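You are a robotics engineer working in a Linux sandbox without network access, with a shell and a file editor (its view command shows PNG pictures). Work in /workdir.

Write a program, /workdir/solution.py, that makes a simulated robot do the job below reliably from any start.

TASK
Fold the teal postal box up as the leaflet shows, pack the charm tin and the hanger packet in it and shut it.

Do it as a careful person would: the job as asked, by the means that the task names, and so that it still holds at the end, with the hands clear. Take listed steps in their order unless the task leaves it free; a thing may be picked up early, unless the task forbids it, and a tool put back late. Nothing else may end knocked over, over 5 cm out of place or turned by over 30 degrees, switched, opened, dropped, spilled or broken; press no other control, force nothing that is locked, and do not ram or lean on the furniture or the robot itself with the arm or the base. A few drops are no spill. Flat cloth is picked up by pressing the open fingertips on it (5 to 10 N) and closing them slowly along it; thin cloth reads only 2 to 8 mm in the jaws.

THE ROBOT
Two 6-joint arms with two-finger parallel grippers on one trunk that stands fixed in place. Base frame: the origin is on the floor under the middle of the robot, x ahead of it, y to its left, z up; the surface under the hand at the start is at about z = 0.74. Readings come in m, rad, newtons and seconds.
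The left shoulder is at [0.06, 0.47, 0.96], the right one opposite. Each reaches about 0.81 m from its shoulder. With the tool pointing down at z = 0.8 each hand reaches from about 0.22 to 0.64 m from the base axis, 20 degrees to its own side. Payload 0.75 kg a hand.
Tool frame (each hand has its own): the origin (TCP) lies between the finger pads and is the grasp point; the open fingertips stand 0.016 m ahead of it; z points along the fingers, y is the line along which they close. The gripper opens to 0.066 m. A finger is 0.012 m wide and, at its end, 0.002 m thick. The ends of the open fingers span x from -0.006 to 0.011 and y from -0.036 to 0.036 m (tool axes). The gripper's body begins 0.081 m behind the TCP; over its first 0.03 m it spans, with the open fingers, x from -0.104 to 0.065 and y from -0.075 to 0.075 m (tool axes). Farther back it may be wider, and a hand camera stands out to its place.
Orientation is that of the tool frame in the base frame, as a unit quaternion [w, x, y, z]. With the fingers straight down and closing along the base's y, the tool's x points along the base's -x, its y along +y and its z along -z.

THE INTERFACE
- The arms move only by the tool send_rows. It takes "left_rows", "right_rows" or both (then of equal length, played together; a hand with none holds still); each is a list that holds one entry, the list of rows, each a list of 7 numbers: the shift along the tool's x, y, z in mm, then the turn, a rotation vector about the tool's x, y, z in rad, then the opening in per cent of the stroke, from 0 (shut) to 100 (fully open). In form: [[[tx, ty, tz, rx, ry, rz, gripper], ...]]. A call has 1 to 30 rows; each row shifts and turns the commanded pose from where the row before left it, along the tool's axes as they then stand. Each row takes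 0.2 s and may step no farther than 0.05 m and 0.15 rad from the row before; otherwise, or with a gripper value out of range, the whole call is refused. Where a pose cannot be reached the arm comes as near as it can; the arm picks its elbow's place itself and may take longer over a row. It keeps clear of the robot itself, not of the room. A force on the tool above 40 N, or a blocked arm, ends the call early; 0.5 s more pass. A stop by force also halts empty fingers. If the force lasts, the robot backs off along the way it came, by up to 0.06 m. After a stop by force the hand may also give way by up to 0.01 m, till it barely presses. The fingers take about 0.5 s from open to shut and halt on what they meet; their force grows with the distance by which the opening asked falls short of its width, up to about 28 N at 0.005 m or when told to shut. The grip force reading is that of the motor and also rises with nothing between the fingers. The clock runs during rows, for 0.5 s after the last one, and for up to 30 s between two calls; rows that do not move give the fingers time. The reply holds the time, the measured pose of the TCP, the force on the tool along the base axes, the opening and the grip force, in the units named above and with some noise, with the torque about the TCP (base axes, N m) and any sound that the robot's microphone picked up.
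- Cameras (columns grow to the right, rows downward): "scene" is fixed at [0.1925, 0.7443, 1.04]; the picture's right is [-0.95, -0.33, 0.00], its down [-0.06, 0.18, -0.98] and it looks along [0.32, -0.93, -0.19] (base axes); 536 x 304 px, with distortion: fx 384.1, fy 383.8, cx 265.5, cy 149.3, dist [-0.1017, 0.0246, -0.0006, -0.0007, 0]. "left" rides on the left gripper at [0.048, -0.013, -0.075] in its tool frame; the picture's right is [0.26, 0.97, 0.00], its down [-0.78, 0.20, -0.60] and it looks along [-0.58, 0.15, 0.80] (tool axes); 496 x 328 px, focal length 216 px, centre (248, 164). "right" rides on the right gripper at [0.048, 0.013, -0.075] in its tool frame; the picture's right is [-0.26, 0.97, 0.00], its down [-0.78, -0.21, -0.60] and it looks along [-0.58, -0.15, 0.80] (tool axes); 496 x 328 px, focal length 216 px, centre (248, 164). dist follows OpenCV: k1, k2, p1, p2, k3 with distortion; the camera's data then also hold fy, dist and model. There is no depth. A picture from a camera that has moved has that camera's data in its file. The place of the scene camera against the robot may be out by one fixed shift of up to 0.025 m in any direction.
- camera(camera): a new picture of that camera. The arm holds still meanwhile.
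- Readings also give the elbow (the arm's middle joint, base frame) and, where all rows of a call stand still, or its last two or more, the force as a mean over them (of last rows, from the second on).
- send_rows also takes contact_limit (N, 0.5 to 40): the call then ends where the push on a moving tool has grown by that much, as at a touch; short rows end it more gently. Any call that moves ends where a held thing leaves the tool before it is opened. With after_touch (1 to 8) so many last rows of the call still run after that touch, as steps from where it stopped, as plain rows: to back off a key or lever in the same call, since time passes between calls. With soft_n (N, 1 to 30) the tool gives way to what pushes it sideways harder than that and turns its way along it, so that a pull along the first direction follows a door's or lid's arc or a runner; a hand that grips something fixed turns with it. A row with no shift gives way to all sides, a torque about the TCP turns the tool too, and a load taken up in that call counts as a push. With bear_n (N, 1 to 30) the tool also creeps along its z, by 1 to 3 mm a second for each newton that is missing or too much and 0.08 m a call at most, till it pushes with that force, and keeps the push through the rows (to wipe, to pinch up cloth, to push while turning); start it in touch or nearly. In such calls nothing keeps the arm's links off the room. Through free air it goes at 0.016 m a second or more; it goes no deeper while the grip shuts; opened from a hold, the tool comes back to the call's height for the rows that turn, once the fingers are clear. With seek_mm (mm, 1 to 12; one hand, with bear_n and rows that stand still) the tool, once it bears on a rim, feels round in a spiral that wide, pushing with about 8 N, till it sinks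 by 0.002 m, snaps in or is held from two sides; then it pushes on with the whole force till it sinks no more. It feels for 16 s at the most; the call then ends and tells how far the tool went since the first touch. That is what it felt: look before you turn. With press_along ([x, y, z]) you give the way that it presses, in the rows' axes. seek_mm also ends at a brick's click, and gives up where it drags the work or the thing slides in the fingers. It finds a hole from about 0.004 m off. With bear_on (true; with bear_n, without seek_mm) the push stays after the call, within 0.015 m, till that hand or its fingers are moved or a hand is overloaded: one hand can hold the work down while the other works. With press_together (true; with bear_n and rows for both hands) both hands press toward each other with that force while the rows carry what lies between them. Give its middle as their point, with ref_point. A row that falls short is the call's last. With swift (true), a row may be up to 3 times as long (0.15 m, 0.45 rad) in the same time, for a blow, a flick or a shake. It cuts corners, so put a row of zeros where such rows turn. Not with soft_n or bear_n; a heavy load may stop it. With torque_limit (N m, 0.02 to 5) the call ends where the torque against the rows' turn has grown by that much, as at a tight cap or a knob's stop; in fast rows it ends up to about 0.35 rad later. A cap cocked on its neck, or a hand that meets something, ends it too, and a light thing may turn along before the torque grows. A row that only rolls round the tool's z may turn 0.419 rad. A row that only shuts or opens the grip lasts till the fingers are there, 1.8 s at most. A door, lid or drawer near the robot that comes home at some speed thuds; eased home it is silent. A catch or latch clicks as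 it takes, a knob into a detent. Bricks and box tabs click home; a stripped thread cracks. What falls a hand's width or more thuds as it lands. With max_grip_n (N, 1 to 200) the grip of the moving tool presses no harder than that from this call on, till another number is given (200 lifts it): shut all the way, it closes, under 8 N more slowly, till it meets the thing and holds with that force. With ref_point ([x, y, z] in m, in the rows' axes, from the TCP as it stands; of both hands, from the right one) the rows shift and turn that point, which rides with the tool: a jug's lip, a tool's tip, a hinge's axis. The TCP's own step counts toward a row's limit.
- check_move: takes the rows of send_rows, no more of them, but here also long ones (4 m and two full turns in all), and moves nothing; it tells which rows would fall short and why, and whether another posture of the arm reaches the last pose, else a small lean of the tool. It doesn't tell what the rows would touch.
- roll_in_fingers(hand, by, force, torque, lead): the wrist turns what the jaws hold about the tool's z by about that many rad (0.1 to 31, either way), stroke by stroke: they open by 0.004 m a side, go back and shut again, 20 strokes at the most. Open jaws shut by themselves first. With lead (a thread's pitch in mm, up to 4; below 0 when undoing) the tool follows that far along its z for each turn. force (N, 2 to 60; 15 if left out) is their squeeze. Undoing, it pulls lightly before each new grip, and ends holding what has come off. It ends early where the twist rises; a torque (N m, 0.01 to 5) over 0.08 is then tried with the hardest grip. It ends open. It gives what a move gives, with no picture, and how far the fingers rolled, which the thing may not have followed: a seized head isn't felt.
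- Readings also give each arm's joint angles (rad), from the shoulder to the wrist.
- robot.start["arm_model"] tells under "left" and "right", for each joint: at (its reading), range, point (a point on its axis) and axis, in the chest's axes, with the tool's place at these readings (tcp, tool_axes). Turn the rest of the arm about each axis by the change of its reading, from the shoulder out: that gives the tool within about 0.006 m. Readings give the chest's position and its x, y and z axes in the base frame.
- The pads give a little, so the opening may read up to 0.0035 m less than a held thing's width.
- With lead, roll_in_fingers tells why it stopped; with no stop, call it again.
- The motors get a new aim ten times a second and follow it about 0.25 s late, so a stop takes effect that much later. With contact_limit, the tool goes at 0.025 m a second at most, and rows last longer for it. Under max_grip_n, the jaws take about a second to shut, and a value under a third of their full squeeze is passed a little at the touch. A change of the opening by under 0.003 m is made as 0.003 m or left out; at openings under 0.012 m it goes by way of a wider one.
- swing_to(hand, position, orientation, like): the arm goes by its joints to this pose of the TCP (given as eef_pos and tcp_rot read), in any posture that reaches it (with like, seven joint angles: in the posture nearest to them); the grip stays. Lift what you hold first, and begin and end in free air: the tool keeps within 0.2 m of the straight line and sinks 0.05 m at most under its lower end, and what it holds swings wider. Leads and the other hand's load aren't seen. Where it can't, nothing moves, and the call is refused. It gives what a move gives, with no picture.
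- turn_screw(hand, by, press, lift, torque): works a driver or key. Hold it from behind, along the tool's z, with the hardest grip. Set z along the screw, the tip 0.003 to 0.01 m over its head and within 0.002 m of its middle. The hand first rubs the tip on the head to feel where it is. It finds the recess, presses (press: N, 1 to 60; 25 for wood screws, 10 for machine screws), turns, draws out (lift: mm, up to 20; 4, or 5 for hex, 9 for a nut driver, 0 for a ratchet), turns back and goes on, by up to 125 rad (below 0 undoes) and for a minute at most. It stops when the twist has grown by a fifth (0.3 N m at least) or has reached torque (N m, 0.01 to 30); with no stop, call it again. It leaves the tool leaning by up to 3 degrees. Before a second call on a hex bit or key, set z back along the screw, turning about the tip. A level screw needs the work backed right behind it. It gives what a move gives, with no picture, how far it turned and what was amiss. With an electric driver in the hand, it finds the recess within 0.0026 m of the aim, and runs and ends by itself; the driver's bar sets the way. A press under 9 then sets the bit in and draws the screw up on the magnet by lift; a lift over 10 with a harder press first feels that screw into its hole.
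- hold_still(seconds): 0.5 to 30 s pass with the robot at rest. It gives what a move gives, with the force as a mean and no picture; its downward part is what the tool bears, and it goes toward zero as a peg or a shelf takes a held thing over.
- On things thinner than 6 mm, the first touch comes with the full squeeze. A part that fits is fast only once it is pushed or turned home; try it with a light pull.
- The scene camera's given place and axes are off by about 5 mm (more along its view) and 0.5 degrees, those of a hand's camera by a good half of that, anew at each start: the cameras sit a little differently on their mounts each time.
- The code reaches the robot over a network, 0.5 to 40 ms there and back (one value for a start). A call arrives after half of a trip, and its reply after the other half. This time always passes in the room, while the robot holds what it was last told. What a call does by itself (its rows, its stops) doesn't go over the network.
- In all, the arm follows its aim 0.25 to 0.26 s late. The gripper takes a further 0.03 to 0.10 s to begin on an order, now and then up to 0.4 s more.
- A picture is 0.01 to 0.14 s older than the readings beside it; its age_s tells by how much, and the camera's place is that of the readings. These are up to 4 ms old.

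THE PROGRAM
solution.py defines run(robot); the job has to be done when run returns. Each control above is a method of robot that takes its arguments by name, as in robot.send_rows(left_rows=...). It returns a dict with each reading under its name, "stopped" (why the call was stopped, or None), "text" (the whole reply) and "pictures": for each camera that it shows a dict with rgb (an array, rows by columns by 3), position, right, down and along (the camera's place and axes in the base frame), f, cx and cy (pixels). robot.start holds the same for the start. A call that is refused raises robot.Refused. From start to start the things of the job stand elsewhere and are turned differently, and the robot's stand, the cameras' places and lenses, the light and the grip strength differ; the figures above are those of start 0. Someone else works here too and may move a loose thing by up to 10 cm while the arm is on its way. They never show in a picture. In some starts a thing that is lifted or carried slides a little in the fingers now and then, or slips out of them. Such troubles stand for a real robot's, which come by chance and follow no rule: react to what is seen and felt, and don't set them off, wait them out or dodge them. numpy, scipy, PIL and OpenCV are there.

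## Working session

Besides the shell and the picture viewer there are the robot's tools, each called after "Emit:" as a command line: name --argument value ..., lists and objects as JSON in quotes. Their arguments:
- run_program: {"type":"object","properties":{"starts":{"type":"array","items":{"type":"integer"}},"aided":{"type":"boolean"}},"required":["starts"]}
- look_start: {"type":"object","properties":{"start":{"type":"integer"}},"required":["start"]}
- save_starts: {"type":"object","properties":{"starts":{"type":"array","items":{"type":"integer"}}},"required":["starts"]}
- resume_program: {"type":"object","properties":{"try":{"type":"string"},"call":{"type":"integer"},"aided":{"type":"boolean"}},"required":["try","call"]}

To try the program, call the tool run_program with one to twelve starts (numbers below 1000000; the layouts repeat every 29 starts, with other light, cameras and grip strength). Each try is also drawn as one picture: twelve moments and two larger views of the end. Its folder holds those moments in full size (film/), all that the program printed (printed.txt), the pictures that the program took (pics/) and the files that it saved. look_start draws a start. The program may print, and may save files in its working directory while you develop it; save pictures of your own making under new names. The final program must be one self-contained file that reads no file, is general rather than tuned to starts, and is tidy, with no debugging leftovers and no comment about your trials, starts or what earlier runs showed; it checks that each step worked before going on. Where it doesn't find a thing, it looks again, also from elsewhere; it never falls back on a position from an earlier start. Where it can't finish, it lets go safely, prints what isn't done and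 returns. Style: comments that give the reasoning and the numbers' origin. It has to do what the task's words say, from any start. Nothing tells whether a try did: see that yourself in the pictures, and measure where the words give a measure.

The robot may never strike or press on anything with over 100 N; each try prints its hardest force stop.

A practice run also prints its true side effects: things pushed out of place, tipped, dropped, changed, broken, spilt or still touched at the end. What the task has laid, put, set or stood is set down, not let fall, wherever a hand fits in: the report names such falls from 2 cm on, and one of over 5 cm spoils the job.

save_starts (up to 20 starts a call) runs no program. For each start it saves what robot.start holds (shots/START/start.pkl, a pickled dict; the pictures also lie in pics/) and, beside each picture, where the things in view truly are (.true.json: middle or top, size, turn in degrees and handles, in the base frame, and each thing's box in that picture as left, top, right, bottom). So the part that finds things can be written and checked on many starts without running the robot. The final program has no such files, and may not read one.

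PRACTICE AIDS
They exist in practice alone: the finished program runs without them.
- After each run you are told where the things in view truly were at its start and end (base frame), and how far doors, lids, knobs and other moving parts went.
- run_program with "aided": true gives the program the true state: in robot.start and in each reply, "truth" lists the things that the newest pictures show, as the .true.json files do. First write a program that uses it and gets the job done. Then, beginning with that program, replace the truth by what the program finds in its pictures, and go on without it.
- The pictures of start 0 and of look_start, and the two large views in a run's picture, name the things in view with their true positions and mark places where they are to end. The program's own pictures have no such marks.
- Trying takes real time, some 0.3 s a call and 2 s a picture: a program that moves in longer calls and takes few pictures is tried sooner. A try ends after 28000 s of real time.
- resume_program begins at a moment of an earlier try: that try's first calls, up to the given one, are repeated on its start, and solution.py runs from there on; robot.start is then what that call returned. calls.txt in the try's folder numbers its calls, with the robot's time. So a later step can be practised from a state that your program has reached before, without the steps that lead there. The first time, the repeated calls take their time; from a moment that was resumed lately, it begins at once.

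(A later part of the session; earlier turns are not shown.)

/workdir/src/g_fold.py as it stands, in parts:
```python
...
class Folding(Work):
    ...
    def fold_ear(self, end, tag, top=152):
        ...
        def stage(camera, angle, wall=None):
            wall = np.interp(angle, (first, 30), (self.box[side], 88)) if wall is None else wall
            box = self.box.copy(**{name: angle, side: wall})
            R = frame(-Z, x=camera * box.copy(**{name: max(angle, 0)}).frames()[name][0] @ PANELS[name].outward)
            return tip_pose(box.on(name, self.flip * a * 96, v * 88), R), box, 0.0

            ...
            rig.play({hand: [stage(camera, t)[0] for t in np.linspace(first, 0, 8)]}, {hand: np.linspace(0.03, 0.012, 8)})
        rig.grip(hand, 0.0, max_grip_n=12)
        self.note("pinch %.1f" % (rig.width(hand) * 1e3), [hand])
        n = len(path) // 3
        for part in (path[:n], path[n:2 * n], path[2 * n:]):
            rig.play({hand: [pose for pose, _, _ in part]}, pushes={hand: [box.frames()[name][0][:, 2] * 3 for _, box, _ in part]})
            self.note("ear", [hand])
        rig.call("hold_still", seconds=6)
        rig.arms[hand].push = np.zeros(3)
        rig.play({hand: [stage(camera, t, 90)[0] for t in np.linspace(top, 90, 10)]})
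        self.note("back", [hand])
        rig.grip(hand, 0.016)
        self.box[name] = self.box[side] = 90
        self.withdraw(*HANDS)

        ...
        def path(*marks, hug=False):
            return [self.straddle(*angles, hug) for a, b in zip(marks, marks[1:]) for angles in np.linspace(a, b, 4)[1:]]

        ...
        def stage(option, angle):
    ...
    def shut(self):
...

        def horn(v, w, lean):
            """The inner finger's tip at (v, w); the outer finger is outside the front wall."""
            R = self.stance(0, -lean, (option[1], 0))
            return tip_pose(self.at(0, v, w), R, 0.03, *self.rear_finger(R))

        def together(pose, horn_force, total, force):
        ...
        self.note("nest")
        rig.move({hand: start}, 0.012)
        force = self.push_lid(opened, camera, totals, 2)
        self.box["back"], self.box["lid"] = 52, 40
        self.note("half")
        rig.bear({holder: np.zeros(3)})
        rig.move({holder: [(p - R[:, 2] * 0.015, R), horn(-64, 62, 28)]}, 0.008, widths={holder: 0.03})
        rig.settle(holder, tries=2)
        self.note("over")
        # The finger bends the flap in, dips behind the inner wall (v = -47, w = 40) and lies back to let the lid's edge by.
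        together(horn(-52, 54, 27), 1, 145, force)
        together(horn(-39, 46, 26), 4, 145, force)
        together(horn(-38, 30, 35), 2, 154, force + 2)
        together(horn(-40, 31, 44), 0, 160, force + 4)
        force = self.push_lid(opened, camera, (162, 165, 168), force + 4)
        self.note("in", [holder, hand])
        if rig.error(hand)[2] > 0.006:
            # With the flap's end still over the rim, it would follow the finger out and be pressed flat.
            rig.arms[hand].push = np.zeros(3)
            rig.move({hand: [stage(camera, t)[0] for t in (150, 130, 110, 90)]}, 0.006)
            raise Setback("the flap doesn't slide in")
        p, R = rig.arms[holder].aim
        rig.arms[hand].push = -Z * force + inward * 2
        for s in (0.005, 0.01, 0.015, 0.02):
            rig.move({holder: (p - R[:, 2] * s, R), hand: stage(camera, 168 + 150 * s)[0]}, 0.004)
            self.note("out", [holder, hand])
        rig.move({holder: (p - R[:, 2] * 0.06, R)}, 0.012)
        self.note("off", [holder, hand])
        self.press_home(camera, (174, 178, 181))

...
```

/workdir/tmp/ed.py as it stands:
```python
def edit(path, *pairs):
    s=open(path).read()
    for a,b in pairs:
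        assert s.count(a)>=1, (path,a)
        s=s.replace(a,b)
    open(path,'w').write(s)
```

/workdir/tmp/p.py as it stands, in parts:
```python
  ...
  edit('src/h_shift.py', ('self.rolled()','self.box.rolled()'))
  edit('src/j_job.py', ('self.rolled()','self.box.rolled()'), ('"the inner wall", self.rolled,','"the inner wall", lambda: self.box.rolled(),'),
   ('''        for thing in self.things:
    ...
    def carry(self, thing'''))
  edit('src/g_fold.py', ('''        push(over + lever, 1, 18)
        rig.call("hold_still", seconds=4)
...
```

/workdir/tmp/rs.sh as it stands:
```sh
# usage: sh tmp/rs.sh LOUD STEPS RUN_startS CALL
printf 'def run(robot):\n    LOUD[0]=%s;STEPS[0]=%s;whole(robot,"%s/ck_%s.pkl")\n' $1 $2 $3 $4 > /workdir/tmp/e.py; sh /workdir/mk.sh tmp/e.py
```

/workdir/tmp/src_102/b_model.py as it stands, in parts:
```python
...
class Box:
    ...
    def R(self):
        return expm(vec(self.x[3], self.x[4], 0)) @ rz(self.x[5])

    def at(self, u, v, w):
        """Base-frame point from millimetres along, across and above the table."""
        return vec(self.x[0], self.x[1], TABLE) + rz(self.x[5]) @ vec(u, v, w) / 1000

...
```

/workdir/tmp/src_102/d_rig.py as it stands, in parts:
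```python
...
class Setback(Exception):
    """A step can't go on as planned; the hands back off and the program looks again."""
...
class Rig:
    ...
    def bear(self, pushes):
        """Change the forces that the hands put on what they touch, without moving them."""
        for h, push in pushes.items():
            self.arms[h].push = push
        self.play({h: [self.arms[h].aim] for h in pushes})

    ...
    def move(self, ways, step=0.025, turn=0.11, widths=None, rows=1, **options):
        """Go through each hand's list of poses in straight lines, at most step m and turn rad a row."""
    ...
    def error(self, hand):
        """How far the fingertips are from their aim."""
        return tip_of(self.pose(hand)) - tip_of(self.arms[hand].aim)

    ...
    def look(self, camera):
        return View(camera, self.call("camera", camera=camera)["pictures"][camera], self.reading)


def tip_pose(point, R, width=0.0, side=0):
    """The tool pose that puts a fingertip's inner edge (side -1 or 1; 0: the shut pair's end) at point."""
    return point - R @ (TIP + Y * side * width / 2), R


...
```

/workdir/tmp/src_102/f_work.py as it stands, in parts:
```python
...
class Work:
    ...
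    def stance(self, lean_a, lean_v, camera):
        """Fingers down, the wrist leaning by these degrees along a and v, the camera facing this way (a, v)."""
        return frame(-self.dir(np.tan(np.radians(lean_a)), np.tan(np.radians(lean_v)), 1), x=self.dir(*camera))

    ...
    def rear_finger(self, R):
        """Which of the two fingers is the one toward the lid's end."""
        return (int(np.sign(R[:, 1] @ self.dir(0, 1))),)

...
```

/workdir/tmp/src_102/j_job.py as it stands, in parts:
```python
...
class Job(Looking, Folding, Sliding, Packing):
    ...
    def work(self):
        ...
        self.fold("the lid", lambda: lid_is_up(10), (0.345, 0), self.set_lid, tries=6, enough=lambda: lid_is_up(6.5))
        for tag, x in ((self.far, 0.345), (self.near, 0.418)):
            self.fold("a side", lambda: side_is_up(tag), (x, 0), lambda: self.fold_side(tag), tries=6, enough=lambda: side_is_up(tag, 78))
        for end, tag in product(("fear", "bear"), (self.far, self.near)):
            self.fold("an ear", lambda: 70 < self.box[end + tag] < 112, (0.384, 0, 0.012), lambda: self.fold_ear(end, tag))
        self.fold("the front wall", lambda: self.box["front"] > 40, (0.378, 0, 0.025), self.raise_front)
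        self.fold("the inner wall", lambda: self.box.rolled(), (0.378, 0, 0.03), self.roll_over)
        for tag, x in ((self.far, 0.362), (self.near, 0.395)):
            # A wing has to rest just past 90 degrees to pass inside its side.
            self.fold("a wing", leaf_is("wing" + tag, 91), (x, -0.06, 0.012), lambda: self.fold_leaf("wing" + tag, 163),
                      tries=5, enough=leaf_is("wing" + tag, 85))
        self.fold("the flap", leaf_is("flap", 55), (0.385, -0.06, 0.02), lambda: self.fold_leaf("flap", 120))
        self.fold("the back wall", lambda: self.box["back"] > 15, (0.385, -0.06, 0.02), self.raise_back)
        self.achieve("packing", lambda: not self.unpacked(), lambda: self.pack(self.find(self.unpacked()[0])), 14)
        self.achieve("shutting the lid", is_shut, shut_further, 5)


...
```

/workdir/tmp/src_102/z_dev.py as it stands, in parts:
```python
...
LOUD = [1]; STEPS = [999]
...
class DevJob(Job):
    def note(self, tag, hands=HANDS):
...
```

Emit:
resume_program --try "102_start41" --call 828 --aided true

```text
start 41: the program ran to its end; ended at 1341 s after 79 calls; force stops 0; side effects: none; picture: runs/103_start41/film.png
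truly, at the start (base frame, m): teal postal box middle [0.295, -0.073, 0.741], turned -119.0 degrees; charm tin middle [0.439, 0.164, 0.748], turned -153.0 degrees; teal postal box inside top [0.296, -0.074, 0.743], turned -119.0 degrees; hanger packet middle [0.275, -0.245, 0.748], turned -7.0 degrees; teal postal box left side middle [0.342, 0.011, 0.741], turned to 0.0 degrees (shut 90.0, open 0.0); teal postal box left front ear middle [0.276, 0.047, 0.741], turned to -0.0 degrees (shut 90.0, open 0.0); teal postal box left back ear middle [0.405, -0.025, 0.741], turned to 0.0 degrees (shut 90.0, open 0.0); teal postal box right lid wing middle [0.379, -0.219, 0.741], turned to 0.0 degrees (shut 90.0, open 0.0); teal postal box front wall middle [0.23, -0.037, 0.741], turned to -0.0 degrees (shut 90.0, open 0.0); teal postal box right back ear middle [0.312, -0.192, 0.741], turned to 0.0 degrees (shut 90.0, open 0.0); teal postal box wall top middle [0.21, -0.026, 0.741], turned to -0.0 degrees (shut 90.0, open 0.0); teal postal box lid middle [0.419, -0.143, 0.741], turned to -0.0 degrees (shut 90.0, open 0.0); teal postal box inner wall middle [0.191, -0.015, 0.741], turned to 0.0 degrees (shut 90.0, open 0.0); teal postal box back wall middle [0.359, -0.109, 0.741], turned to -0.0 degrees (shut 90.0, open 0.0); teal postal box left lid wing middle [0.463, -0.069, 0.741], turned to 0.0 degrees (shut 90.0, open 0.0); teal postal box lid flap middle [0.475, -0.174, 0.741], turned to 0.0 degrees (shut 90.0, open 0.0)
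truly, at the end (base frame, m): teal postal box inside top [0.389, 0.069, 0.743], turned -179.0 degrees; teal postal box wall top middle [0.388, 0.122, 0.78], turned to 94.8 degrees (shut 90.0, open 0.0); teal postal box front wall middle [0.388, 0.125, 0.761], turned to 89.3 degrees (shut 90.0, open 0.0); teal postal box inner wall middle [0.388, 0.118, 0.761], turned to 84.2 degrees (shut 90.0, open 0.0); teal postal box back wall middle [0.39, 0.016, 0.761], turned to 87.1 degrees (shut 90.0, open 0.0); teal postal box lid flap middle [0.388, 0.114, 0.759], turned to 82.5 degrees (shut 90.0, open 0.0); teal postal box lid middle [0.389, 0.064, 0.777], turned to 96.7 degrees (shut 90.0, open 0.0); teal postal box right side middle [0.313, 0.069, 0.761], turned to 89.9 degrees (shut 90.0, open 0.0); teal postal box left side middle [0.465, 0.073, 0.761], turned to 92.0 degrees (shut 90.0, open 0.0); box leaflet middle [0.665, -0.143, 0.873], turned -91.0 degrees
truly, parts that move: teal postal box left side turns from 90 (shut) to 0 (open) degrees: 0 at the start, 0 to 158.5 on the way, 92 at the end; teal postal box left front ear turns from 90 (shut) to 0 (open) degrees: -0 at the start, -67.4 to 150.5 on the way, 89.5 at the end; teal postal box left back ear turns from 90 (shut) to 0 (open) degrees: 0 at the start, -72.4 to 151.4 on the way, 91 at the end; teal postal box right lid wing turns from 90 (shut) to 0 (open) degrees: 0 at the start, 0 to 163 on the way, 89.9 at the end; teal postal box front wall turns from 90 (shut) to 0 (open) degrees: -0 at the start, -0 to 90.9 on the way, 89.3 at the end; teal postal box right back ear turns from 90 (shut) to 0 (open) degrees: 0 at the start, -71.6 to 154.3 on the way, 89.3 at the end; teal postal box wall top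 turns from 90 (shut) to 0 (open) degrees: -0 at the start, -0.1 to 95.5 on the way, 94.8 at the end; teal postal box lid turns from 90 (shut) to 0 (open) degrees: -0 at the start, -0.1 to 96.8 on the way, 96.7 at the end
DONE
```

```bash
cd /workdir; cat runs/103_start41/log.txt | cut -c1-200
```

```text
== shutting the lid #828
  chose -1 0.026
  chose (45, -1) 0.012
nest   #838 F [  1.6 -53.1  37. ] e[1.6 1.4 2. ] F[ -1   3 -19] L [ -0.3 136.4 103.7] e[-0.4  0.3  0. ] F[ 1 -1 -1] 
     k119 #843 e[ 0.5  0.4 -2.7] push[-0. -1. -0.] w0/0 back=49 lid=51 
     k122 #847 e[-2.9  1.1 -3.6] push[-0. -1. -0.] w0/0 back=55 lid=56 
     k125 #851 e[-2.8  2.2 -4.3] push[-0. -1. -0.] w0/0 back=61 lid=62 bearR=87 
     k128 #855 e[-4.6  3.9 -1.8] push[-0. -0. -0.] w0/0 back=67 lid=65 bearL=91 tilt1
     k131 #859 e[-3.8  0.7 -2.7] push[-0. -1. -1.] w0/0 back=77 bearR=88 bearL=96 
half   #862 F [  1.8 -52.9  36.8] e[1.8 1.6 1.8] F[ -1   2 -18] L [ 4.2 -6.9 82.2] e[ 4.1 -0.4 -2.1] F[-6  9  6] back=80 lid=67 
over   #867 F [ -0.1 -77.8  55.3] e[-0.1 -0.6  0.3] F[ 1  1 -1] L [ 4.1 -7.  80.7] e[ 4.  -0.5 -3.6] F[-8 11  8] bearL=91 
tuck   #869 F [ -0.4 -65.3  48.8] e[-0.4  0.   1.6] F[ 2  3 -4] L [ 4.1 -7.1 80.6] e[ 3.9 -0.5 -3.7] F[-8 11  8] 
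tuck   #871 F [ -0.4 -51.4  40.2] e[-0.4  1.1  0.8] F[ 0  4 -1] L [ 4.2 -7.3 82. ] e[ 4.  -0.7 -2.3] F[-7  8  7] flap=96 
tuck   #873 F [ -0.6 -49.2  20.5] e[-0.6  1.1 -0.9] F[-1 -1  3] L [  3.1 -11.8  70.5] e[ 3.   0.8 -4.1] F[-5  6  4] (0.389 0.060 -179) back=84 lid=74 
tuck   #875 F [  0.8 -50.4  19.7] e[ 0.8  0.4 -0.9] F[-2 -2  3] L [  4.5 -16.1  69.9] e[ 4.4 -0.4  2.3] F[-3  2 -3] (0.390 0.064 -179) flap=93 
     k134 #879 e[-5.1 -1.4  4.6] push[-0. -2. -8.] w0/0 (0.391 0.066 -179) 
in     #884 F [  1.3 -51.5  19.3] e[ 1.3 -0.8 -1.3] F[-2 -2  3] L [  0.2 -14.   44.6] e[  0.1   4.7 -13.4] F[-5  5 -1] back=86 lid=90 flap=115 
out    #886 F [  0.2 -52.9  20.1] e[ 0.2  1.3 -4.1] F[-6 -8 11] L [ -0.3 -14.5  44.2] e[ -0.3   4.4 -12.8] F[-4  9  1] 
out    #888 F [ -3.8 -56.3  21.4] e[-3.8  1.4 -6.3] F[-4 -8 13] L [ -2.9 -16.3  43.9] e[ -3.    2.9 -12.2] F[-3  8  0] 
out    #890 F [ -6.2 -58.9  22.4] e[-6.2  2.3 -9. ] F[ -5 -11  18] L [ -4.9 -18.5  44.6] e[ -5.    0.8 -10.6] F[-2  8 -1] 
out    #892 F [  1.4 -65.6  32.1] e[ 1.4 -0.9 -2.8] F[-4 -4  7] L [ -0.2 -14.3  37. ] e[ -0.3   5.2 -17.3] F[-7 13  6] lid=97 flap=82 
off    #894 F [  2.3 -93.5  61.4] e[ 2.3 -1.1 -2.4] F[-4 -3  7] L [ -0.  -14.1  36.9] e[ -0.1   5.4 -17.4] F[-7 13  6] 
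     k137 #896 e[ -0.    5.2 -13.4] push[ 0. -1. -6.] w0/0 
down   #899 F [  1.8 -93.8  61.8] e[ 1.8 -1.3 -2. ] F[-3 -2  5] L [  2.5 -19.2  37.7] e[ 2.4  1.7 -4. ] F[-3  5  5] 
  inspect #907  | m0.89 [-3.7  7.1] 0.2 top~80 inner~99 lid~92 bearL~85 wingL~105
!! DONE
```

```bash
cd /workdir; cp tmp/src_102/g_fold.py src/g_fold.py
python3 - <<'E'
import sys; sys.path.insert(0,'tmp')
from ed import edit
edit('src/g_fold.py',('''        rig.move({holder: (p - R[:, 2] * 0.06, R)}, 0.012)
        self.note("off", [holder, hand])
''','''        LOUD[0] = 2; self.note("out", [holder, hand]); rig.look("scene"); LOUD[0] = 1
        rig.move({holder: (p - R[:, 2] * 0.06, R)}, 0.012)
        LOUD[0] = 2; self.note("off", [holder, hand]); rig.look("scene"); LOUD[0] = 1
'''))
E
sh tmp/rs.sh 1 1 102_start41 828; cat tmp/vv.py
```

```text
"""vv.py run n1 n2 ... [-c cols] [-s scale] [-crop x0 y0 x1 y1] [-m] [-g gamma]: montage of saved views (with -m the model drawn)"""
import sys,pickle; sys.path.insert(0,'/workdir')
from solution import *
import glob
a=sys.argv[1:]
def opt(k,n,d):
    if k in a:
        i=a.index(k);v=[float(x) for x in a[i+1:i+1+n]];del a[i:i+1+n];return v if n!=1 else v[0]
    return d
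cols=int(opt('-c',1,2));sc=opt('-s',1,1.3);crop=opt('-crop',4,None);m=opt('-m',0,None) is not None;gm=opt('-g',1,0.7)
d=glob.glob('/workdir/runs/%03d_*'%int(a[0]))[0] if a[0].isdigit() else '/workdir/runs/'+a[0]
ims=[]
for n in a[1:]:
    cam,pic,rd,ex,tb=pickle.load(open(d+'/v%04d.pkl'%int(n),'rb'))[:5]
    v=View(cam,pic,rd);E=Eyes();E.x=ex;E.place(v);b=None
    if m and tb is not None: b=Box(0,0,0);b.x=tb
    im=draw(v,b,sc,gamma=gm)
    if crop: im=im[int(crop[1]*sc):int(crop[3]*sc),int(crop[0]*sc):int(crop[2]*sc)].copy()
    cv2.putText(im,n+cam[0],(3,14),0,0.5,(0,255,255),1);ims.append(im)
H=max(i.shape[0] for i in ims);W=max(i.shape[1] for i in ims)
out=np.zeros((H*((len(ims)+cols-1)//cols),W*min(cols,len(ims)),3),'u1')
for k,i in enumerate(ims): out[k//cols*H:,k%cols*W:][:i.shape[0],:i.shape[1]]=i
cv2.imwrite('/workdir/tmp/m.png',out)
```

Emit:
resume_program --try "102_start41" --call 828 --aided true

```text
start 41: the program ran to its end; ended at 1347 s after 65 calls; force stops 0; side effects: none; picture: runs/104_start41/film.png
truly, at the start (base frame, m): teal postal box middle [0.295, -0.073, 0.741], turned -119.0 degrees; charm tin middle [0.439, 0.164, 0.748], turned -153.0 degrees; teal postal box inside top [0.296, -0.074, 0.743], turned -119.0 degrees; hanger packet middle [0.275, -0.245, 0.748], turned -7.0 degrees; teal postal box left side middle [0.342, 0.011, 0.741], turned to 0.0 degrees (shut 90.0, open 0.0); teal postal box left front ear middle [0.276, 0.047, 0.741], turned to -0.0 degrees (shut 90.0, open 0.0); teal postal box left back ear middle [0.405, -0.025, 0.741], turned to 0.0 degrees (shut 90.0, open 0.0); teal postal box right lid wing middle [0.379, -0.219, 0.741], turned to 0.0 degrees (shut 90.0, open 0.0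); teal postal box front wall middle [0.23, -0.037, 0.741], turned to -0.0 degrees (shut 90.0, open 0.0); teal postal box right back ear middle [0.312, -0.192, 0.741], turned to 0.0 degrees (shut 90.0, open 0.0); teal postal box wall top middle [0.21, -0.026, 0.741], turned to -0.0 degrees (shut 90.0, open 0.0); teal postal box lid middle [0.419, -0.143, 0.741], turned to -0.0 degrees (shut 90.0, open 0.0); teal postal box inner wall middle [0.191, -0.015, 0.741], turned to 0.0 degrees (shut 90.0, open 0.0); teal postal box back wall middle [0.359, -0.109, 0.741], turned to -0.0 degrees (shut 90.0, open 0.0); teal postal box left lid wing middle [0.463, -0.069, 0.741], turned to 0.0 degrees (shut 90.0, open 0.0); teal postal box lid flap middle [0.475, -0.174, 0.741], turned to 0.0 degrees (shut 90.0, open 0.0)
truly, at the end (base frame, m): teal postal box middle [0.388, 0.153, 0.741], turned -180.0 degrees; charm tin middle [0.363, 0.125, 0.751], turned -176.0 degrees; teal postal box inside top [0.388, 0.151, 0.743], turned -180.0 degrees; hanger packet middle [0.421, 0.121, 0.751], turned -174.0 degrees; teal postal box lid flap middle [0.389, 0.097, 0.871], turned to 68.2 degrees (shut 90.0, open 0.0); teal postal box right lid wing middle [0.317, 0.091, 0.819], turned to 89.8 degrees (shut 90.0, open 0.0); teal postal box lid middle [0.389, 0.077, 0.819], turned to 49.8 degrees (shut 90.0, open 0.0); teal postal box left lid wing middle [0.459, 0.091, 0.819], turned to 98.0 degrees (shut 90.0, open 0.0); teal postal box wall top middle [0.388, 0.204, 0.78], turned to 94.0 degrees (shut 90.0, open 0.0); teal postal box right back ear middle [0.334, 0.1, 0.761], turned to 85.8 degrees (shut 90.0, open 0.0); teal postal box front wall middle [0.388, 0.207, 0.761],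 turned to 89.3 degrees (shut 90.0, open 0.0); teal postal box inner wall middle [0.388, 0.2, 0.761], turned to 85.0 degrees (shut 90.0, open 0.0); teal postal box back wall middle [0.389, 0.085, 0.756], turned to 46.1 degrees (shut 90.0, open 0.0); teal postal box right side middle [0.312, 0.153, 0.761], turned to 89.8 degrees (shut 90.0, open 0.0); teal postal box left back ear middle [0.442, 0.102, 0.76], turned to 88.3 degrees (shut 90.0, open 0.0); teal postal box left side middle [0.464, 0.154, 0.761], turned to 91.9 degrees (shut 90.0, open 0.0)
truly, parts that move: teal postal box left side turns from 90 (shut) to 0 (open) degrees: 0 at the start, 0 to 92 on the way, 91.9 at the end; teal postal box left front ear turns from 90 (shut) to 0 (open) degrees: -0 at the start, -0 to -0 on the way, -0 at the end; teal postal box left back ear turns from 90 (shut) to 0 (open) degrees: 0 at the start, 0 to 96.2 on the way, 88.3 at the end; teal postal box right lid wing turns from 90 (shut) to 0 (open) degrees: 0 at the start, 0 to 90.9 on the way, 89.8 at the end; teal postal box front wall turns from 90 (shut) to 0 (open) degrees: -0 at the start, -0 to 90.7 on the way, 89.3 at the end; teal postal box right back ear turns from 90 (shut) to 0 (open) degrees: 0 at the start, 0 to 89.2 on the way, 85.8 at the end; teal postal box wall top turns from 90 (shut) to 0 (open) degrees: -0 at the start, -0 to 94.2 on the way, 94 at the end; teal postal box lid turns from 90 (shut) to 0 (open) degrees: -0 at the start, -0 to 90.1 on the way, 49.8 at the end
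UNFINISHED dev limit
```

```bash
cd /workdir; cat runs/104_start41/log.txt | cut -c1-200; ls runs/104_start41
```

```text
== shutting the lid #828
  chose -1 0.026
  chose (45, -1) 0.012
nest   #839 F [  1.9 -54.1  36.9] e[1.9 0.4 1.9] F[  0   4 -20] L [ -0.3 137.  102.7] e[-0.4  0.8 -1.1] F[ 0 -1  0] 
half   #857 F [  1.9 -53.6  37.3] e[1.9 0.9 2.3] F[  0   4 -20] L [ 4.3 -6.9 82.1] e[ 4.2 -0.3 -2.2] F[-6  9  6] 
over   #860 F [  0.3 -77.7  54.8] e[ 0.3 -0.4 -0.2] F[0 0 0] L [ 4.2 -7.2 81.7] e[ 4.1 -0.7 -2.6] F[-7 11  7] 
tuck   #861 F [ -0.5 -65.   49.3] e[-0.5  0.4  2.1] F[ 3  4 -5] L [ 4.2 -7.3 81.6] e[ 4.1 -0.8 -2.7] F[-7 10  7] 
tuck   #862 F [  0.3 -52.4  40. ] e[0.3 0.1 0.6] F[ 0  4 -1] L [ 4.5 -8.  82.3] e[ 4.4 -1.5 -1.9] F[-8 10  8] 
tuck   #863 F [  0.1 -49.2  20.9] e[ 0.1  1.1 -0.5] F[-2  0  3] L [  3.8 -11.9  70.8] e[ 3.6  0.6 -3.7] F[-6  6  5] 
tuck   #864 F [  0.9 -50.7  20.3] e[ 0.9  0.1 -0.2] F[-1 -1  2] L [  4.7 -16.4  70.1] e[ 4.5 -0.7  2.5] F[-4  3 -2] 
in     #869 F [  1.1 -51.3  19.8] e[ 1.1 -0.5 -0.8] F[-2 -1  2] L [  2.5 -15.6  47.7] e[  2.4   3.2 -10.2] F[-6  8  1] 
out    #871 F [ -5.  -63.8  27.7] e[-5.   0.8 -7.3] F[-3 -7 13] L [ -1.2 -20.4  47.1] e[-1.3 -0.9 -7.1] F[-6 12  2] (0.385 0.076 -178) back=86 lid=90 flap=109 bearR=89 bearL=89 
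off    #874 F [ -4.8 -93.3  52.6] e[ -4.8  -0.8 -11.2] F[-7 -9 20] L [  1.  -24.1  51.8] e[ 0.9 -4.6 -2.5] F[-9 18  3] (0.384 0.118 -179) flap=116 tilt17
down   #882 F [ -2.8 -97.5  52.9] e[ -2.8  -5.1 -10.8] F[-5 -4 16] L [  3.7 -25.3  50.4] e[ 3.7 -4.5  8.7] F[ -3   5 -16] 
  second look (0.3870 0.1548 180.4) front=89 top=80 inner=99 back=46 lid=49 flap=65 sideR=91 fearR=89 bearR=92 wingR=91 sideL=91 fearL=89 bearL=84 wingL=105 0.71
  inspect #893 (0.388 0.153 -180) back=46 lid=50 flap=68 bearR=86 wingL=98  | m0.77 [-1.6  0.7] 0.5 top~80 inner~99 bearR~92 wingL~105
== shutting the lid #893
!! UNFINISHED dev limit
calls.txt
ck_893.pkl
film
film.png
log.pkl
log.txt
looks.pkl
pics
printed.txt
solution.py
v0831.pkl
v0871.pkl
v0872.pkl
v0874.pkl
v0875.pkl
v0888.pkl
v0889.pkl
v0890.pkl
v0892.pkl
v0893.pkl
```

```bash
cd /workdir; python3 tmp/vv.py 104 871 872 874 875 -s 1.4
```

```text
(no output)
```

View /workdir/tmp/m.png

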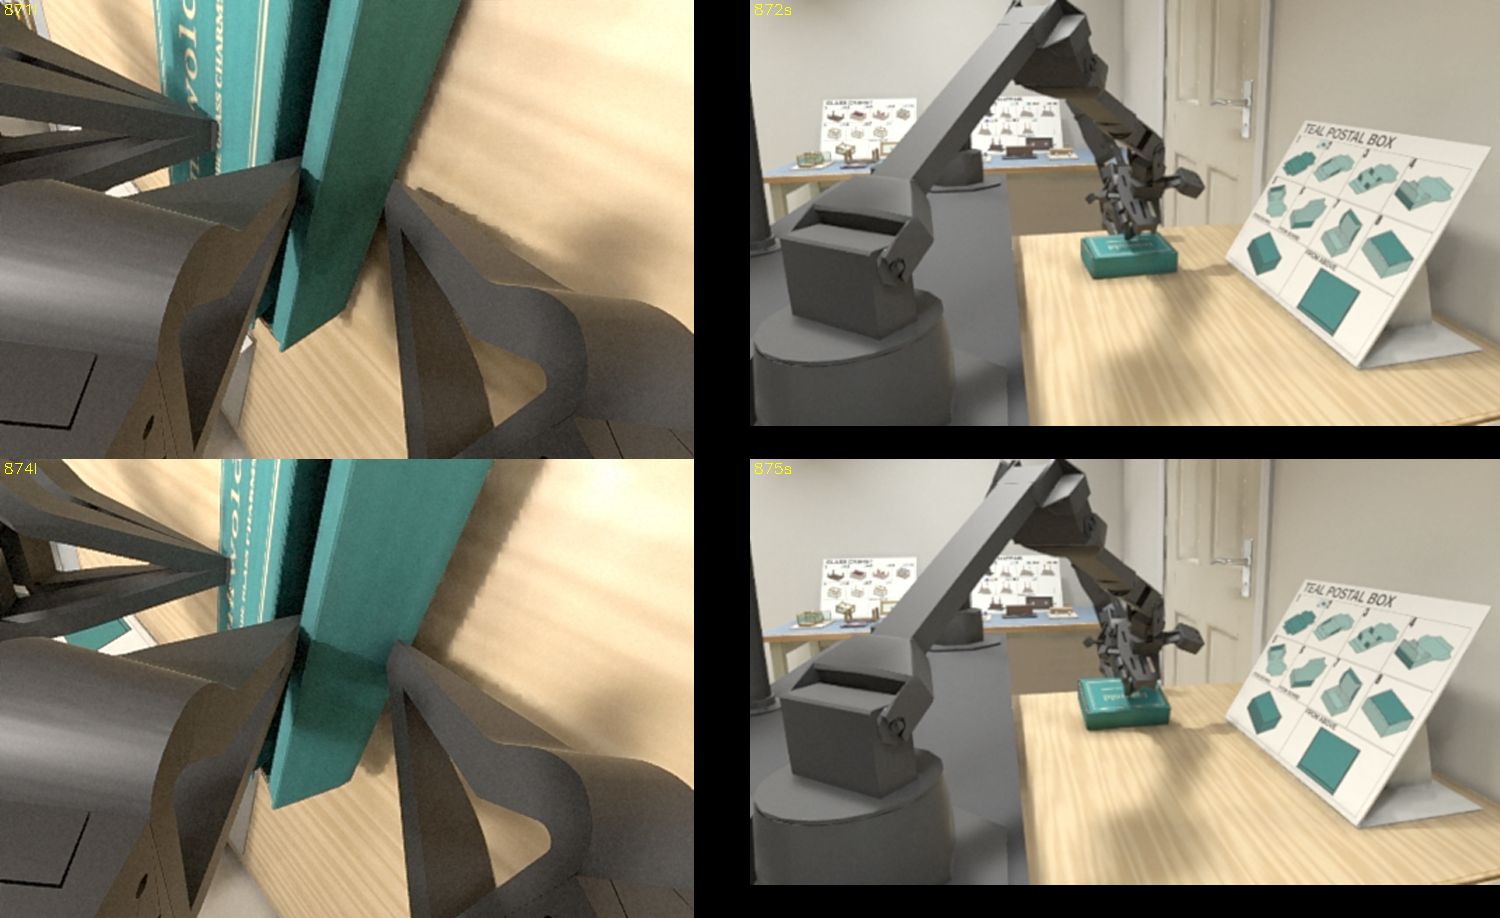

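```bash
cd /workdir; cp tmp/src_102/g_fold.py src/g_fold.py
python3 - <<'E'
import sys; sys.path.insert(0,'tmp')
from ed import edit
edit('src/g_fold.py',('''        def horn(v, w, lean):
            """The inner finger's tip at (v, w); the outer finger is outside the front wall."""
            R = self.stance(0, -lean, (option[1], 0))
            return tip_pose(self.at(0, v, w), R, 0.03, *self.rear_finger(R))
''','''        def horn(v, w, lean, width=0.03):
            """The inner finger's tip at (v, w); the outer finger is outside the front wall."""
            R = self.stance(0, -lean, (option[1], 0))
            return tip_pose(self.at(0, v, w), R, width, *self.rear_finger(R))
'''),('''        p, R = rig.arms[holder].aim
        rig.arms[hand].push = -Z * force + inward * 2
        rig.move({holder: (p - R[:, 2] * 0.02, R), hand: stage(camera, 171)[0]}, 0.004)
        rig.move({holder: (p - R[:, 2] * 0.06, R)}, 0.012)
        self.note("off", [holder, hand])
''','''        rig.bear({hand: -Z * min(force, 4)})
        LOUD[0] = 2; self.note("ease", [holder, hand]); LOUD[0] = 1
        for v, w, width in ((-42, 37, 0.034), (-45, 44, 0.04), (-49, 52, 0.046)):
            rig.move({holder: horn(v, w, 44, width)}, 0.003, widths={holder: width})
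            LOUD[0] = 2; self.note("out", [holder, hand]); LOUD[0] = 1
        rig.move({holder: horn(-78, 82, 44, width)}, 0.012)
        LOUD[0] = 2; self.note("off", [holder, hand]); LOUD[0] = 1
'''))
E
sh tmp/rs.sh 1 1 102_start41 828
```

```text
(no output)
```

Emit:
resume_program --try "102_start41" --call 828 --aided true

```text
start 41: the program ran to its end; ended at 1343 s after 64 calls; force stops 0; side effects: none; picture: runs/105_start41/film.png
truly, at the start (base frame, m): teal postal box middle [0.295, -0.073, 0.741], turned -119.0 degrees; charm tin middle [0.439, 0.164, 0.748], turned -153.0 degrees; teal postal box inside top [0.296, -0.074, 0.743], turned -119.0 degrees; hanger packet middle [0.275, -0.245, 0.748], turned -7.0 degrees; teal postal box left side middle [0.342, 0.011, 0.741], turned to 0.0 degrees (shut 90.0, open 0.0); teal postal box left front ear middle [0.276, 0.047, 0.741], turned to -0.0 degrees (shut 90.0, open 0.0); teal postal box left back ear middle [0.405, -0.025, 0.741], turned to 0.0 degrees (shut 90.0, open 0.0); teal postal box right lid wing middle [0.379, -0.219, 0.741], turned to 0.0 degrees (shut 90.0, open 0.0); teal postal box front wall middle [0.23, -0.037, 0.741], turned to -0.0 degrees (shut 90.0, open 0.0); teal postal box right back ear middle [0.312, -0.192, 0.741], turned to 0.0 degrees (shut 90.0, open 0.0); teal postal box wall top middle [0.21, -0.026, 0.741], turned to -0.0 degrees (shut 90.0, open 0.0); teal postal box lid middle [0.419, -0.143, 0.741], turned to -0.0 degrees (shut 90.0, open 0.0); teal postal box inner wall middle [0.191, -0.015, 0.741], turned to 0.0 degrees (shut 90.0, open 0.0); teal postal box back wall middle [0.359, -0.109, 0.741], turned to -0.0 degrees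 (shut 90.0, open 0.0); teal postal box left lid wing middle [0.463, -0.069, 0.741], turned to 0.0 degrees (shut 90.0, open 0.0); teal postal box lid flap middle [0.475, -0.174, 0.741], turned to 0.0 degrees (shut 90.0, open 0.0)
truly, at the end (base frame, m): teal postal box inside top [0.391, 0.066, 0.743], turned -179.0 degrees; teal postal box wall top middle [0.39, 0.119, 0.78], turned to 95.0 degrees (shut 90.0, open 0.0); teal postal box front wall middle [0.39, 0.122, 0.761], turned to 89.3 degrees (shut 90.0, open 0.0); teal postal box back wall middle [0.392, 0.012, 0.761], turned to 87.0 degrees (shut 90.0, open 0.0); teal postal box inner wall middle [0.391, 0.115, 0.761], turned to 84.0 degrees (shut 90.0, open 0.0); teal postal box lid flap middle [0.391, 0.11, 0.761], turned to 83.6 degrees (shut 90.0, open 0.0); teal postal box lid middle [0.392, 0.06, 0.778], turned to 95.7 degrees (shut 90.0, open 0.0); teal postal box right side middle [0.315, 0.066, 0.761], turned to 89.8 degrees (shut 90.0, open 0.0); teal postal box left side middle [0.467, 0.069, 0.761], turned to 92.0 degrees (shut 90.0, open 0.0); box leaflet middle [0.665, -0.143, 0.873], turned -91.0 degrees
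truly, parts that move: teal postal box left side turns from 90 (shut) to 0 (open) degrees: 0 at the start, 0 to 92 on the way, 92 at the end; teal postal box left front ear turns from 90 (shut) to 0 (open) degrees: -0 at the start, -0 to -0 on the way, -0 at the end; teal postal box left back ear turns from 90 (shut) to 0 (open) degrees: 0 at the start, 0 to 96.7 on the way, 89.3 at the end; teal postal box right lid wing turns from 90 (shut) to 0 (open) degrees: 0 at the start, 0 to 90.9 on the way, 89.9 at the end; teal postal box front wall turns from 90 (shut) to 0 (open) degrees: -0 at the start, -0 to 90 on the way, 89.3 at the end; teal postal box right back ear turns from 90 (shut) to 0 (open) degrees: 0 at the start, 0 to 89.3 on the way, 89.3 at the end; teal postal box wall top turns from 90 (shut) to 0 (open) degrees: -0 at the start, -0 to 95 on the way, 95 at the end; teal postal box lid turns from 90 (shut) to 0 (open) degrees: -0 at the start, -0 to 95.7 on the way, 95.7 at the end
DONE
```

```bash
cd /workdir; cat runs/105_start41/log.txt | cut -c1-200 | tail -n +5
```

```text
half   #857 F [  1.6 -53.3  37.1] e[1.6 1.2 2.1] F[ -1   3 -19] L [ 4.4 -6.8 82.1] e[ 4.3 -0.3 -2.2] F[-7  9  6] 
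over   #861 F [  0.4 -78.3  55.6] e[ 0.4 -1.1  0.6] F[ 1  2 -2] L [ 4.4 -7.3 81.1] e[ 4.3 -0.8 -3.2] F[-8 12  8] 
tuck   #862 F [ -1.2 -64.1  48.6] e[-1.2  1.3  1.4] F[ 2  2 -3] L [ 4.4 -7.4 81. ] e[ 4.3 -0.9 -3.3] F[-8 12  8] 
tuck   #863 F [ -0.4 -52.8  40.1] e[-0.4 -0.3  0.7] F[ 1  6 -2] L [ 5.1 -7.3 81.7] e[ 4.9 -0.8 -2.6] F[-8 10  8] 
tuck   #864 F [  0.1 -49.3  20.6] e[ 0.1  1.  -0.8] F[-2 -1  3] L [  4.4 -11.2  70.4] e[ 4.3  1.3 -4.1] F[-6  6  5] 
tuck   #865 F [  1.4 -50.8  19.7] e[ 1.4 -0.  -0.9] F[-2 -2  4] L [  5.8 -16.1  69.8] e[ 5.7 -0.5  2.3] F[-5  4 -2] 
in     #871 F [  1.7 -52.6  18.6] e[ 1.7 -1.8 -2. ] F[-2 -1  4] L [  2.9 -15.7  47.6] e[  2.8   3.  -10.3] F[-7  9  1] 
ease   #873 F [  1.7 -52.7  18.6] e[ 1.7 -1.9 -1.9] F[-2 -1  4] L [  2.5 -15.4  47.3] e[  2.4   3.3 -10.6] F[-7 10  7] (0.391 0.068 -179) back=86 lid=89 flap=114 bearR=89 bearL=89 wingL=98 
out    #875 F [  0.6 -55.9  20.4] e[ 0.6 -1.7 -4.8] F[-4 -5  9] L [  2.4 -15.6  47.5] e[  2.3   3.1 -10.4] F[-7 10  7] flap=110 
out    #877 F [ -1.4 -61.6  22.4] e[-1.4 -2.2 -7.7] F[-5 -6 13] L [  0.7 -17.4  47.9] e[  0.6   1.3 -10. ] F[-7 11  8] flap=107 
out    #879 F [  2.  -65.7  33.6] e[ 2.  -0.1 -2.4] F[-5 -5  8] L [  3.2 -15.9  47.9] e[  3.1   2.8 -10. ] F[-7 11  8] flap=89 
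off    #881 F [  2.  -95.8  64.3] e[ 2.  -1.3 -1.7] F[-3 -2  4] L [  3.2 -15.8  47.8] e[  3.1   2.9 -10.2] F[-7 11  8] 
down   #884 F [  1.6 -96.1  64.4] e[ 1.6 -1.5 -1.6] F[-2 -1  3] L [  3.3 -18.4  37.9] e[ 3.2  2.4 -3.8] F[-3  4  4] 
  inspect #892 lid=96 flap=84  | m0.89 [-1.4  1.1] 0.0 top~80 inner~99 bearL~85 wingL~105
!! DONE
```

```bash
cd /workdir; cp tmp/src_102/g_fold.py src/g_fold.py
python3 - <<'E'
import sys; sys.path.insert(0,'tmp')
from ed import edit
edit('src/g_fold.py',('''        def horn(v, w, lean):
            """The inner finger's tip at (v, w); the outer finger is outside the front wall."""
            R = self.stance(0, -lean, (option[1], 0))
            return tip_pose(self.at(0, v, w), R, 0.03, *self.rear_finger(R))
''','''        def horn(v, w, lean, width=0.03):
            """The inner finger's tip at (v, w); the outer finger is outside the front wall."""
            R = self.stance(0, -lean, (option[1], 0))
            return tip_pose(self.at(0, v, w), R, width, *self.rear_finger(R))

        def give_up(why, *back_through):
            rig.arms[hand].push = np.zeros(3)
            rig.move({hand: [stage(camera, t)[0] for t in back_through]}, 0.006)
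            raise Setback(why)
'''),('''        self.note("over")
''','''        self.note("over")
        if np.linalg.norm(rig.error(hand)) > 0.01:
            # The lid has met something, and the box has slid off under that push now that it isn't held.
            give_up("the lid catches on the box", 130, 110, 90)
'''),('''            rig.arms[hand].push = np.zeros(3)
            rig.move({hand: [stage(camera, t)[0] for t in (150, 130, 110, 90)]}, 0.006)
            raise Setback("the flap doesn't slide in")
''','''            give_up("the flap doesn't slide in", 150, 130, 110, 90)
'''),('''        p, R = rig.arms[holder].aim
        rig.arms[hand].push = -Z * force + inward * 2
        rig.move({holder: (p - R[:, 2] * 0.02, R), hand: stage(camera, 171)[0]}, 0.004)
        rig.move({holder: (p - R[:, 2] * 0.06, R)}, 0.012)
        self.note("off", [holder, hand])
''','''        # The finger leaves along its own back, so that its pad lifts off the rim instead of dragging the box along, and
        # the jaws open, so that the wall can't cant between them.
        rig.bear({hand: -Z * min(force, 4)})
        for v, w, width in ((-42, 37, 0.034), (-45, 44, 0.04), (-49, 52, 0.046)):
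            rig.move({holder: horn(v, w, 44, width)}, 0.003, widths={holder: width})
            self.note("out", [holder, hand])
        rig.move({holder: horn(-78, 82, 44, width)}, 0.012)
        self.note("off", [holder, hand])
'''))
edit('src/j_job.py',('''            # A wing has to rest just past 90 degrees to pass inside its side.
''','''            # A wing has to rest some 10 degrees past square to pass inside its side without catching.
'''),('"wing" + tag, 163)','"wing" + tag, 172)'))
E
sh tmp/rs.sh 1 1 102_start41 828; sed -n '/def fold_leaf/,/def raise_back/p' src/g_fold.py
```

```text
    def fold_leaf(self, name, top):
        """Fold a wing or the flap over to top degrees. One finger slips under it while the lid is still up; then the other
        hand presses the lid flat. The jaws close on the way, so that the upper finger keeps clear of that hand."""
        rig, hand, holder = self.rig, self.lid_hand, self.front_hand
        u = np.sign(PANELS[name].outward[0])
        flat = self.rocked()

        def stage(option, angle):
            outward, camera = option
            if name == "flap":
                point = self.flip * 28, np.interp(angle, (20, 60), (213, 214.5))
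                lean, width = np.interp(angle, (30, 120), (55, 35)), np.interp(angle, (30, 80, 135, top), (0.06, 0.03, 0.03, 0.01))
            else:
                point = u * np.interp(angle, (30, 80, 130, 160), (99, 95, 95, 97)), 158
                lean, width = np.interp(angle, (40, 110), (57, 42)), np.interp(angle, (40, 120), (STROKE, 0.0))
            swing = rot(Z, -u * np.interp(angle, (50, 120), (outward, 0)))
            R = swing @ self.stance(0, lean, (camera, 0))
            box = flat.copy(**{name: angle})
            return touching(box, name, point, R, width, self.rear_finger(R)), box, width

        first = 24
        option = self.choose(product((20, 12, 5, 0), (-1, 1)), lambda o: self.clearance(
            hand, [stage(o, t) for t in np.linspace(first, top, 6)], ["lid", name]), 0.003)
        path = [stage(option, t) for t in np.linspace(first, top, 21)]
        places = [(-28, 150), (-28, 142)] if name == "flap" else [(self.flip * u * 5, 120), (self.flip * u * -8, 120)]
        hold = self.plan_hold(holder, places, path[::4], ("lid",))
        (under, R), _, width = path[0]
        under[2] = TABLE + lowest(R, width) + 0.0025
        behind = under - unit(R[:, 2] * [1, 1, 0]) * 0.02
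        self.approach({hand: (behind, R), holder: hold}, {hand: width, holder: 0.0})
        self.alight(hand, (behind + Z * 0.002, R))
        rig.move({hand: (under, R)}, 0.004)
        rig.settle(hand, within=0.002, tries=2)
        self.note("under", [hand])
        self.hold(holder, hold, 27, 0.023)
        self.note("held")
        poses, boxes, widths = zip(*path)
        rig.follow(hand, poses, widths, [box.frames()[name][0][:, 2] for box in boxes], 8 if name == "flap" else 6, holder=holder)
        self.note("leaf")
        rig.call("hold_still", seconds=8)
        rig.arms[hand].push = np.zeros(3)
        poses, _, widths = zip(*(stage(option, t) for t in np.linspace(top, 80, 8)))
        rig.play({hand: list(poses)}, {hand: widths})
        self.box[name] = SET * top
        self.release(holder, 0.02)
        self.withdraw(*HANDS)

    def raise_back(self, top=50):
```

Emit:
resume_program --try "102_start41" --call 828 --aided true

```text
start 41: the program ran to its end; ended at 1340 s after 57 calls; force stops 0; side effects: none; picture: runs/106_start41/film.png
truly, at the start (base frame, m): teal postal box middle [0.295, -0.073, 0.741], turned -119.0 degrees; charm tin middle [0.439, 0.164, 0.748], turned -153.0 degrees; teal postal box inside top [0.296, -0.074, 0.743], turned -119.0 degrees; hanger packet middle [0.275, -0.245, 0.748], turned -7.0 degrees; teal postal box left side middle [0.342, 0.011, 0.741], turned to 0.0 degrees (shut 90.0, open 0.0); teal postal box left front ear middle [0.276, 0.047, 0.741], turned to -0.0 degrees (shut 90.0, open 0.0); teal postal box left back ear middle [0.405, -0.025, 0.741], turned to 0.0 degrees (shut 90.0, open 0.0); teal postal box right lid wing middle [0.379, -0.219, 0.741], turned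 to 0.0 degrees (shut 90.0, open 0.0); teal postal box front wall middle [0.23, -0.037, 0.741], turned to -0.0 degrees (shut 90.0, open 0.0); teal postal box right back ear middle [0.312, -0.192, 0.741], turned to 0.0 degrees (shut 90.0, open 0.0); teal postal box wall top middle [0.21, -0.026, 0.741], turned to -0.0 degrees (shut 90.0, open 0.0); teal postal box lid middle [0.419, -0.143, 0.741], turned to -0.0 degrees (shut 90.0, open 0.0); teal postal box inner wall middle [0.191, -0.015, 0.741], turned to 0.0 degrees (shut 90.0, open 0.0); teal postal box back wall middle [0.359, -0.109, 0.741], turned to -0.0 degrees (shut 90.0, open 0.0); teal postal box left lid wing middle [0.463, -0.069, 0.741], turned to 0.0 degrees (shut 90.0, open 0.0); teal postal box lid flap middle [0.475, -0.174, 0.741], turned to 0.0 degrees (shut 90.0, open 0.0)
truly, at the end (base frame, m): teal postal box inside top [0.392, 0.065, 0.743], turned -179.0 degrees; teal postal box wall top middle [0.391, 0.118, 0.78], turned to 94.3 degrees (shut 90.0, open 0.0); teal postal box front wall middle [0.391, 0.121, 0.761], turned to 89.3 degrees (shut 90.0, open 0.0); teal postal box back wall middle [0.392, 0.011, 0.761], turned to 87.1 degrees (shut 90.0, open 0.0); teal postal box inner wall middle [0.391, 0.114, 0.761], turned to 84.7 degrees (shut 90.0, open 0.0); teal postal box lid flap middle [0.391, 0.109, 0.759], turned to 82.7 degrees (shut 90.0, open 0.0); teal postal box lid middle [0.392, 0.06, 0.777], turned to 96.6 degrees (shut 90.0, open 0.0); teal postal box right side middle [0.315, 0.065, 0.761], turned to 89.8 degrees (shut 90.0, open 0.0); teal postal box left side middle [0.467, 0.068, 0.761], turned to 92.0 degrees (shut 90.0, open 0.0); box leaflet middle [0.665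, -0.143, 0.873], turned -91.0 degrees
truly, parts that move: teal postal box left side turns from 90 (shut) to 0 (open) degrees: 0 at the start, 0 to 92 on the way, 92 at the end; teal postal box left front ear turns from 90 (shut) to 0 (open) degrees: -0 at the start, -0 to -0 on the way, -0 at the end; teal postal box left back ear turns from 90 (shut) to 0 (open) degrees: 0 at the start, 0 to 94.7 on the way, 89.4 at the end; teal postal box right lid wing turns from 90 (shut) to 0 (open) degrees: 0 at the start, 0 to 90.9 on the way, 89.9 at the end; teal postal box front wall turns from 90 (shut) to 0 (open) degrees: -0 at the start, -0 to 90.4 on the way, 89.3 at the end; teal postal box right back ear turns from 90 (shut) to 0 (open) degrees: 0 at the start, 0 to 89.3 on the way, 89.3 at the end; teal postal box wall top turns from 90 (shut) to 0 (open) degrees: -0 at the start, -0 to 94.3 on the way, 94.3 at the end; teal postal box lid turns from 90 (shut) to 0 (open) degrees: -0 at the start, -0 to 96.6 on the way, 96.6 at the end
DONE
```

```bash
cd /workdir; cat runs/106_start41/log.txt | cut -c1-200 | tail -n +10
```

```text
tuck   #863 F [  1.8 -50.6  19.3] e[ 1.8  0.2 -1.3] F[-3 -4  5] L [  6.2 -16.4  70. ] e[ 6.1 -0.7  2.5] F[-5  5 -1] 
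in     #869 F [  1.9 -51.8  18.8] e[ 1.9 -1.1 -1.8] F[-3 -3  5] L [  3.1 -15.3  47.7] e[  3.    3.4 -10.3] F[-7  8  1] 
out    #871 F [ -0.2 -55.8  20.4] e[-0.2 -1.6 -4.8] F[-4 -4  9] L [  1.2 -15.8  47.2] e[  1.1   2.9 -10.7] F[-6  9  7] 
out    #872 F [ -1.7 -60.6  22.6] e[-1.7 -1.2 -7.5] F[-5 -7 14] L [  0.2 -16.7  47.8] e[  0.1   2.  -10.1] F[-6  9  7] 
out    #873 F [  2.  -66.2  34.1] e[ 2.  -0.7 -1.9] F[-4 -3  6] L [  2.8 -15.3  47.7] e[  2.7   3.4 -10.3] F[-6  9  7] 
off    #874 F [  2.9 -95.6  63.4] e[ 2.9 -1.  -2.6] F[-5 -4  8] L [  2.8 -15.3  47.6] e[  2.7   3.4 -10.4] F[-7 10  7] 
down   #877 F [  2.4 -95.9  63.6] e[ 2.4 -1.3 -2.4] F[-4 -3  6] L [  3.2 -18.1  37.7] e[ 3.2  2.8 -4. ] F[-3  3  4] 
  inspect #885 (0.392 0.067 -179) back=87 lid=97 flap=83 bearR=89 bearL=89  | m0.88 [-2.4  0.9] -0.2 top~80 inner~99 lid~92 bearL~85 wingL~105
!! DONE
```

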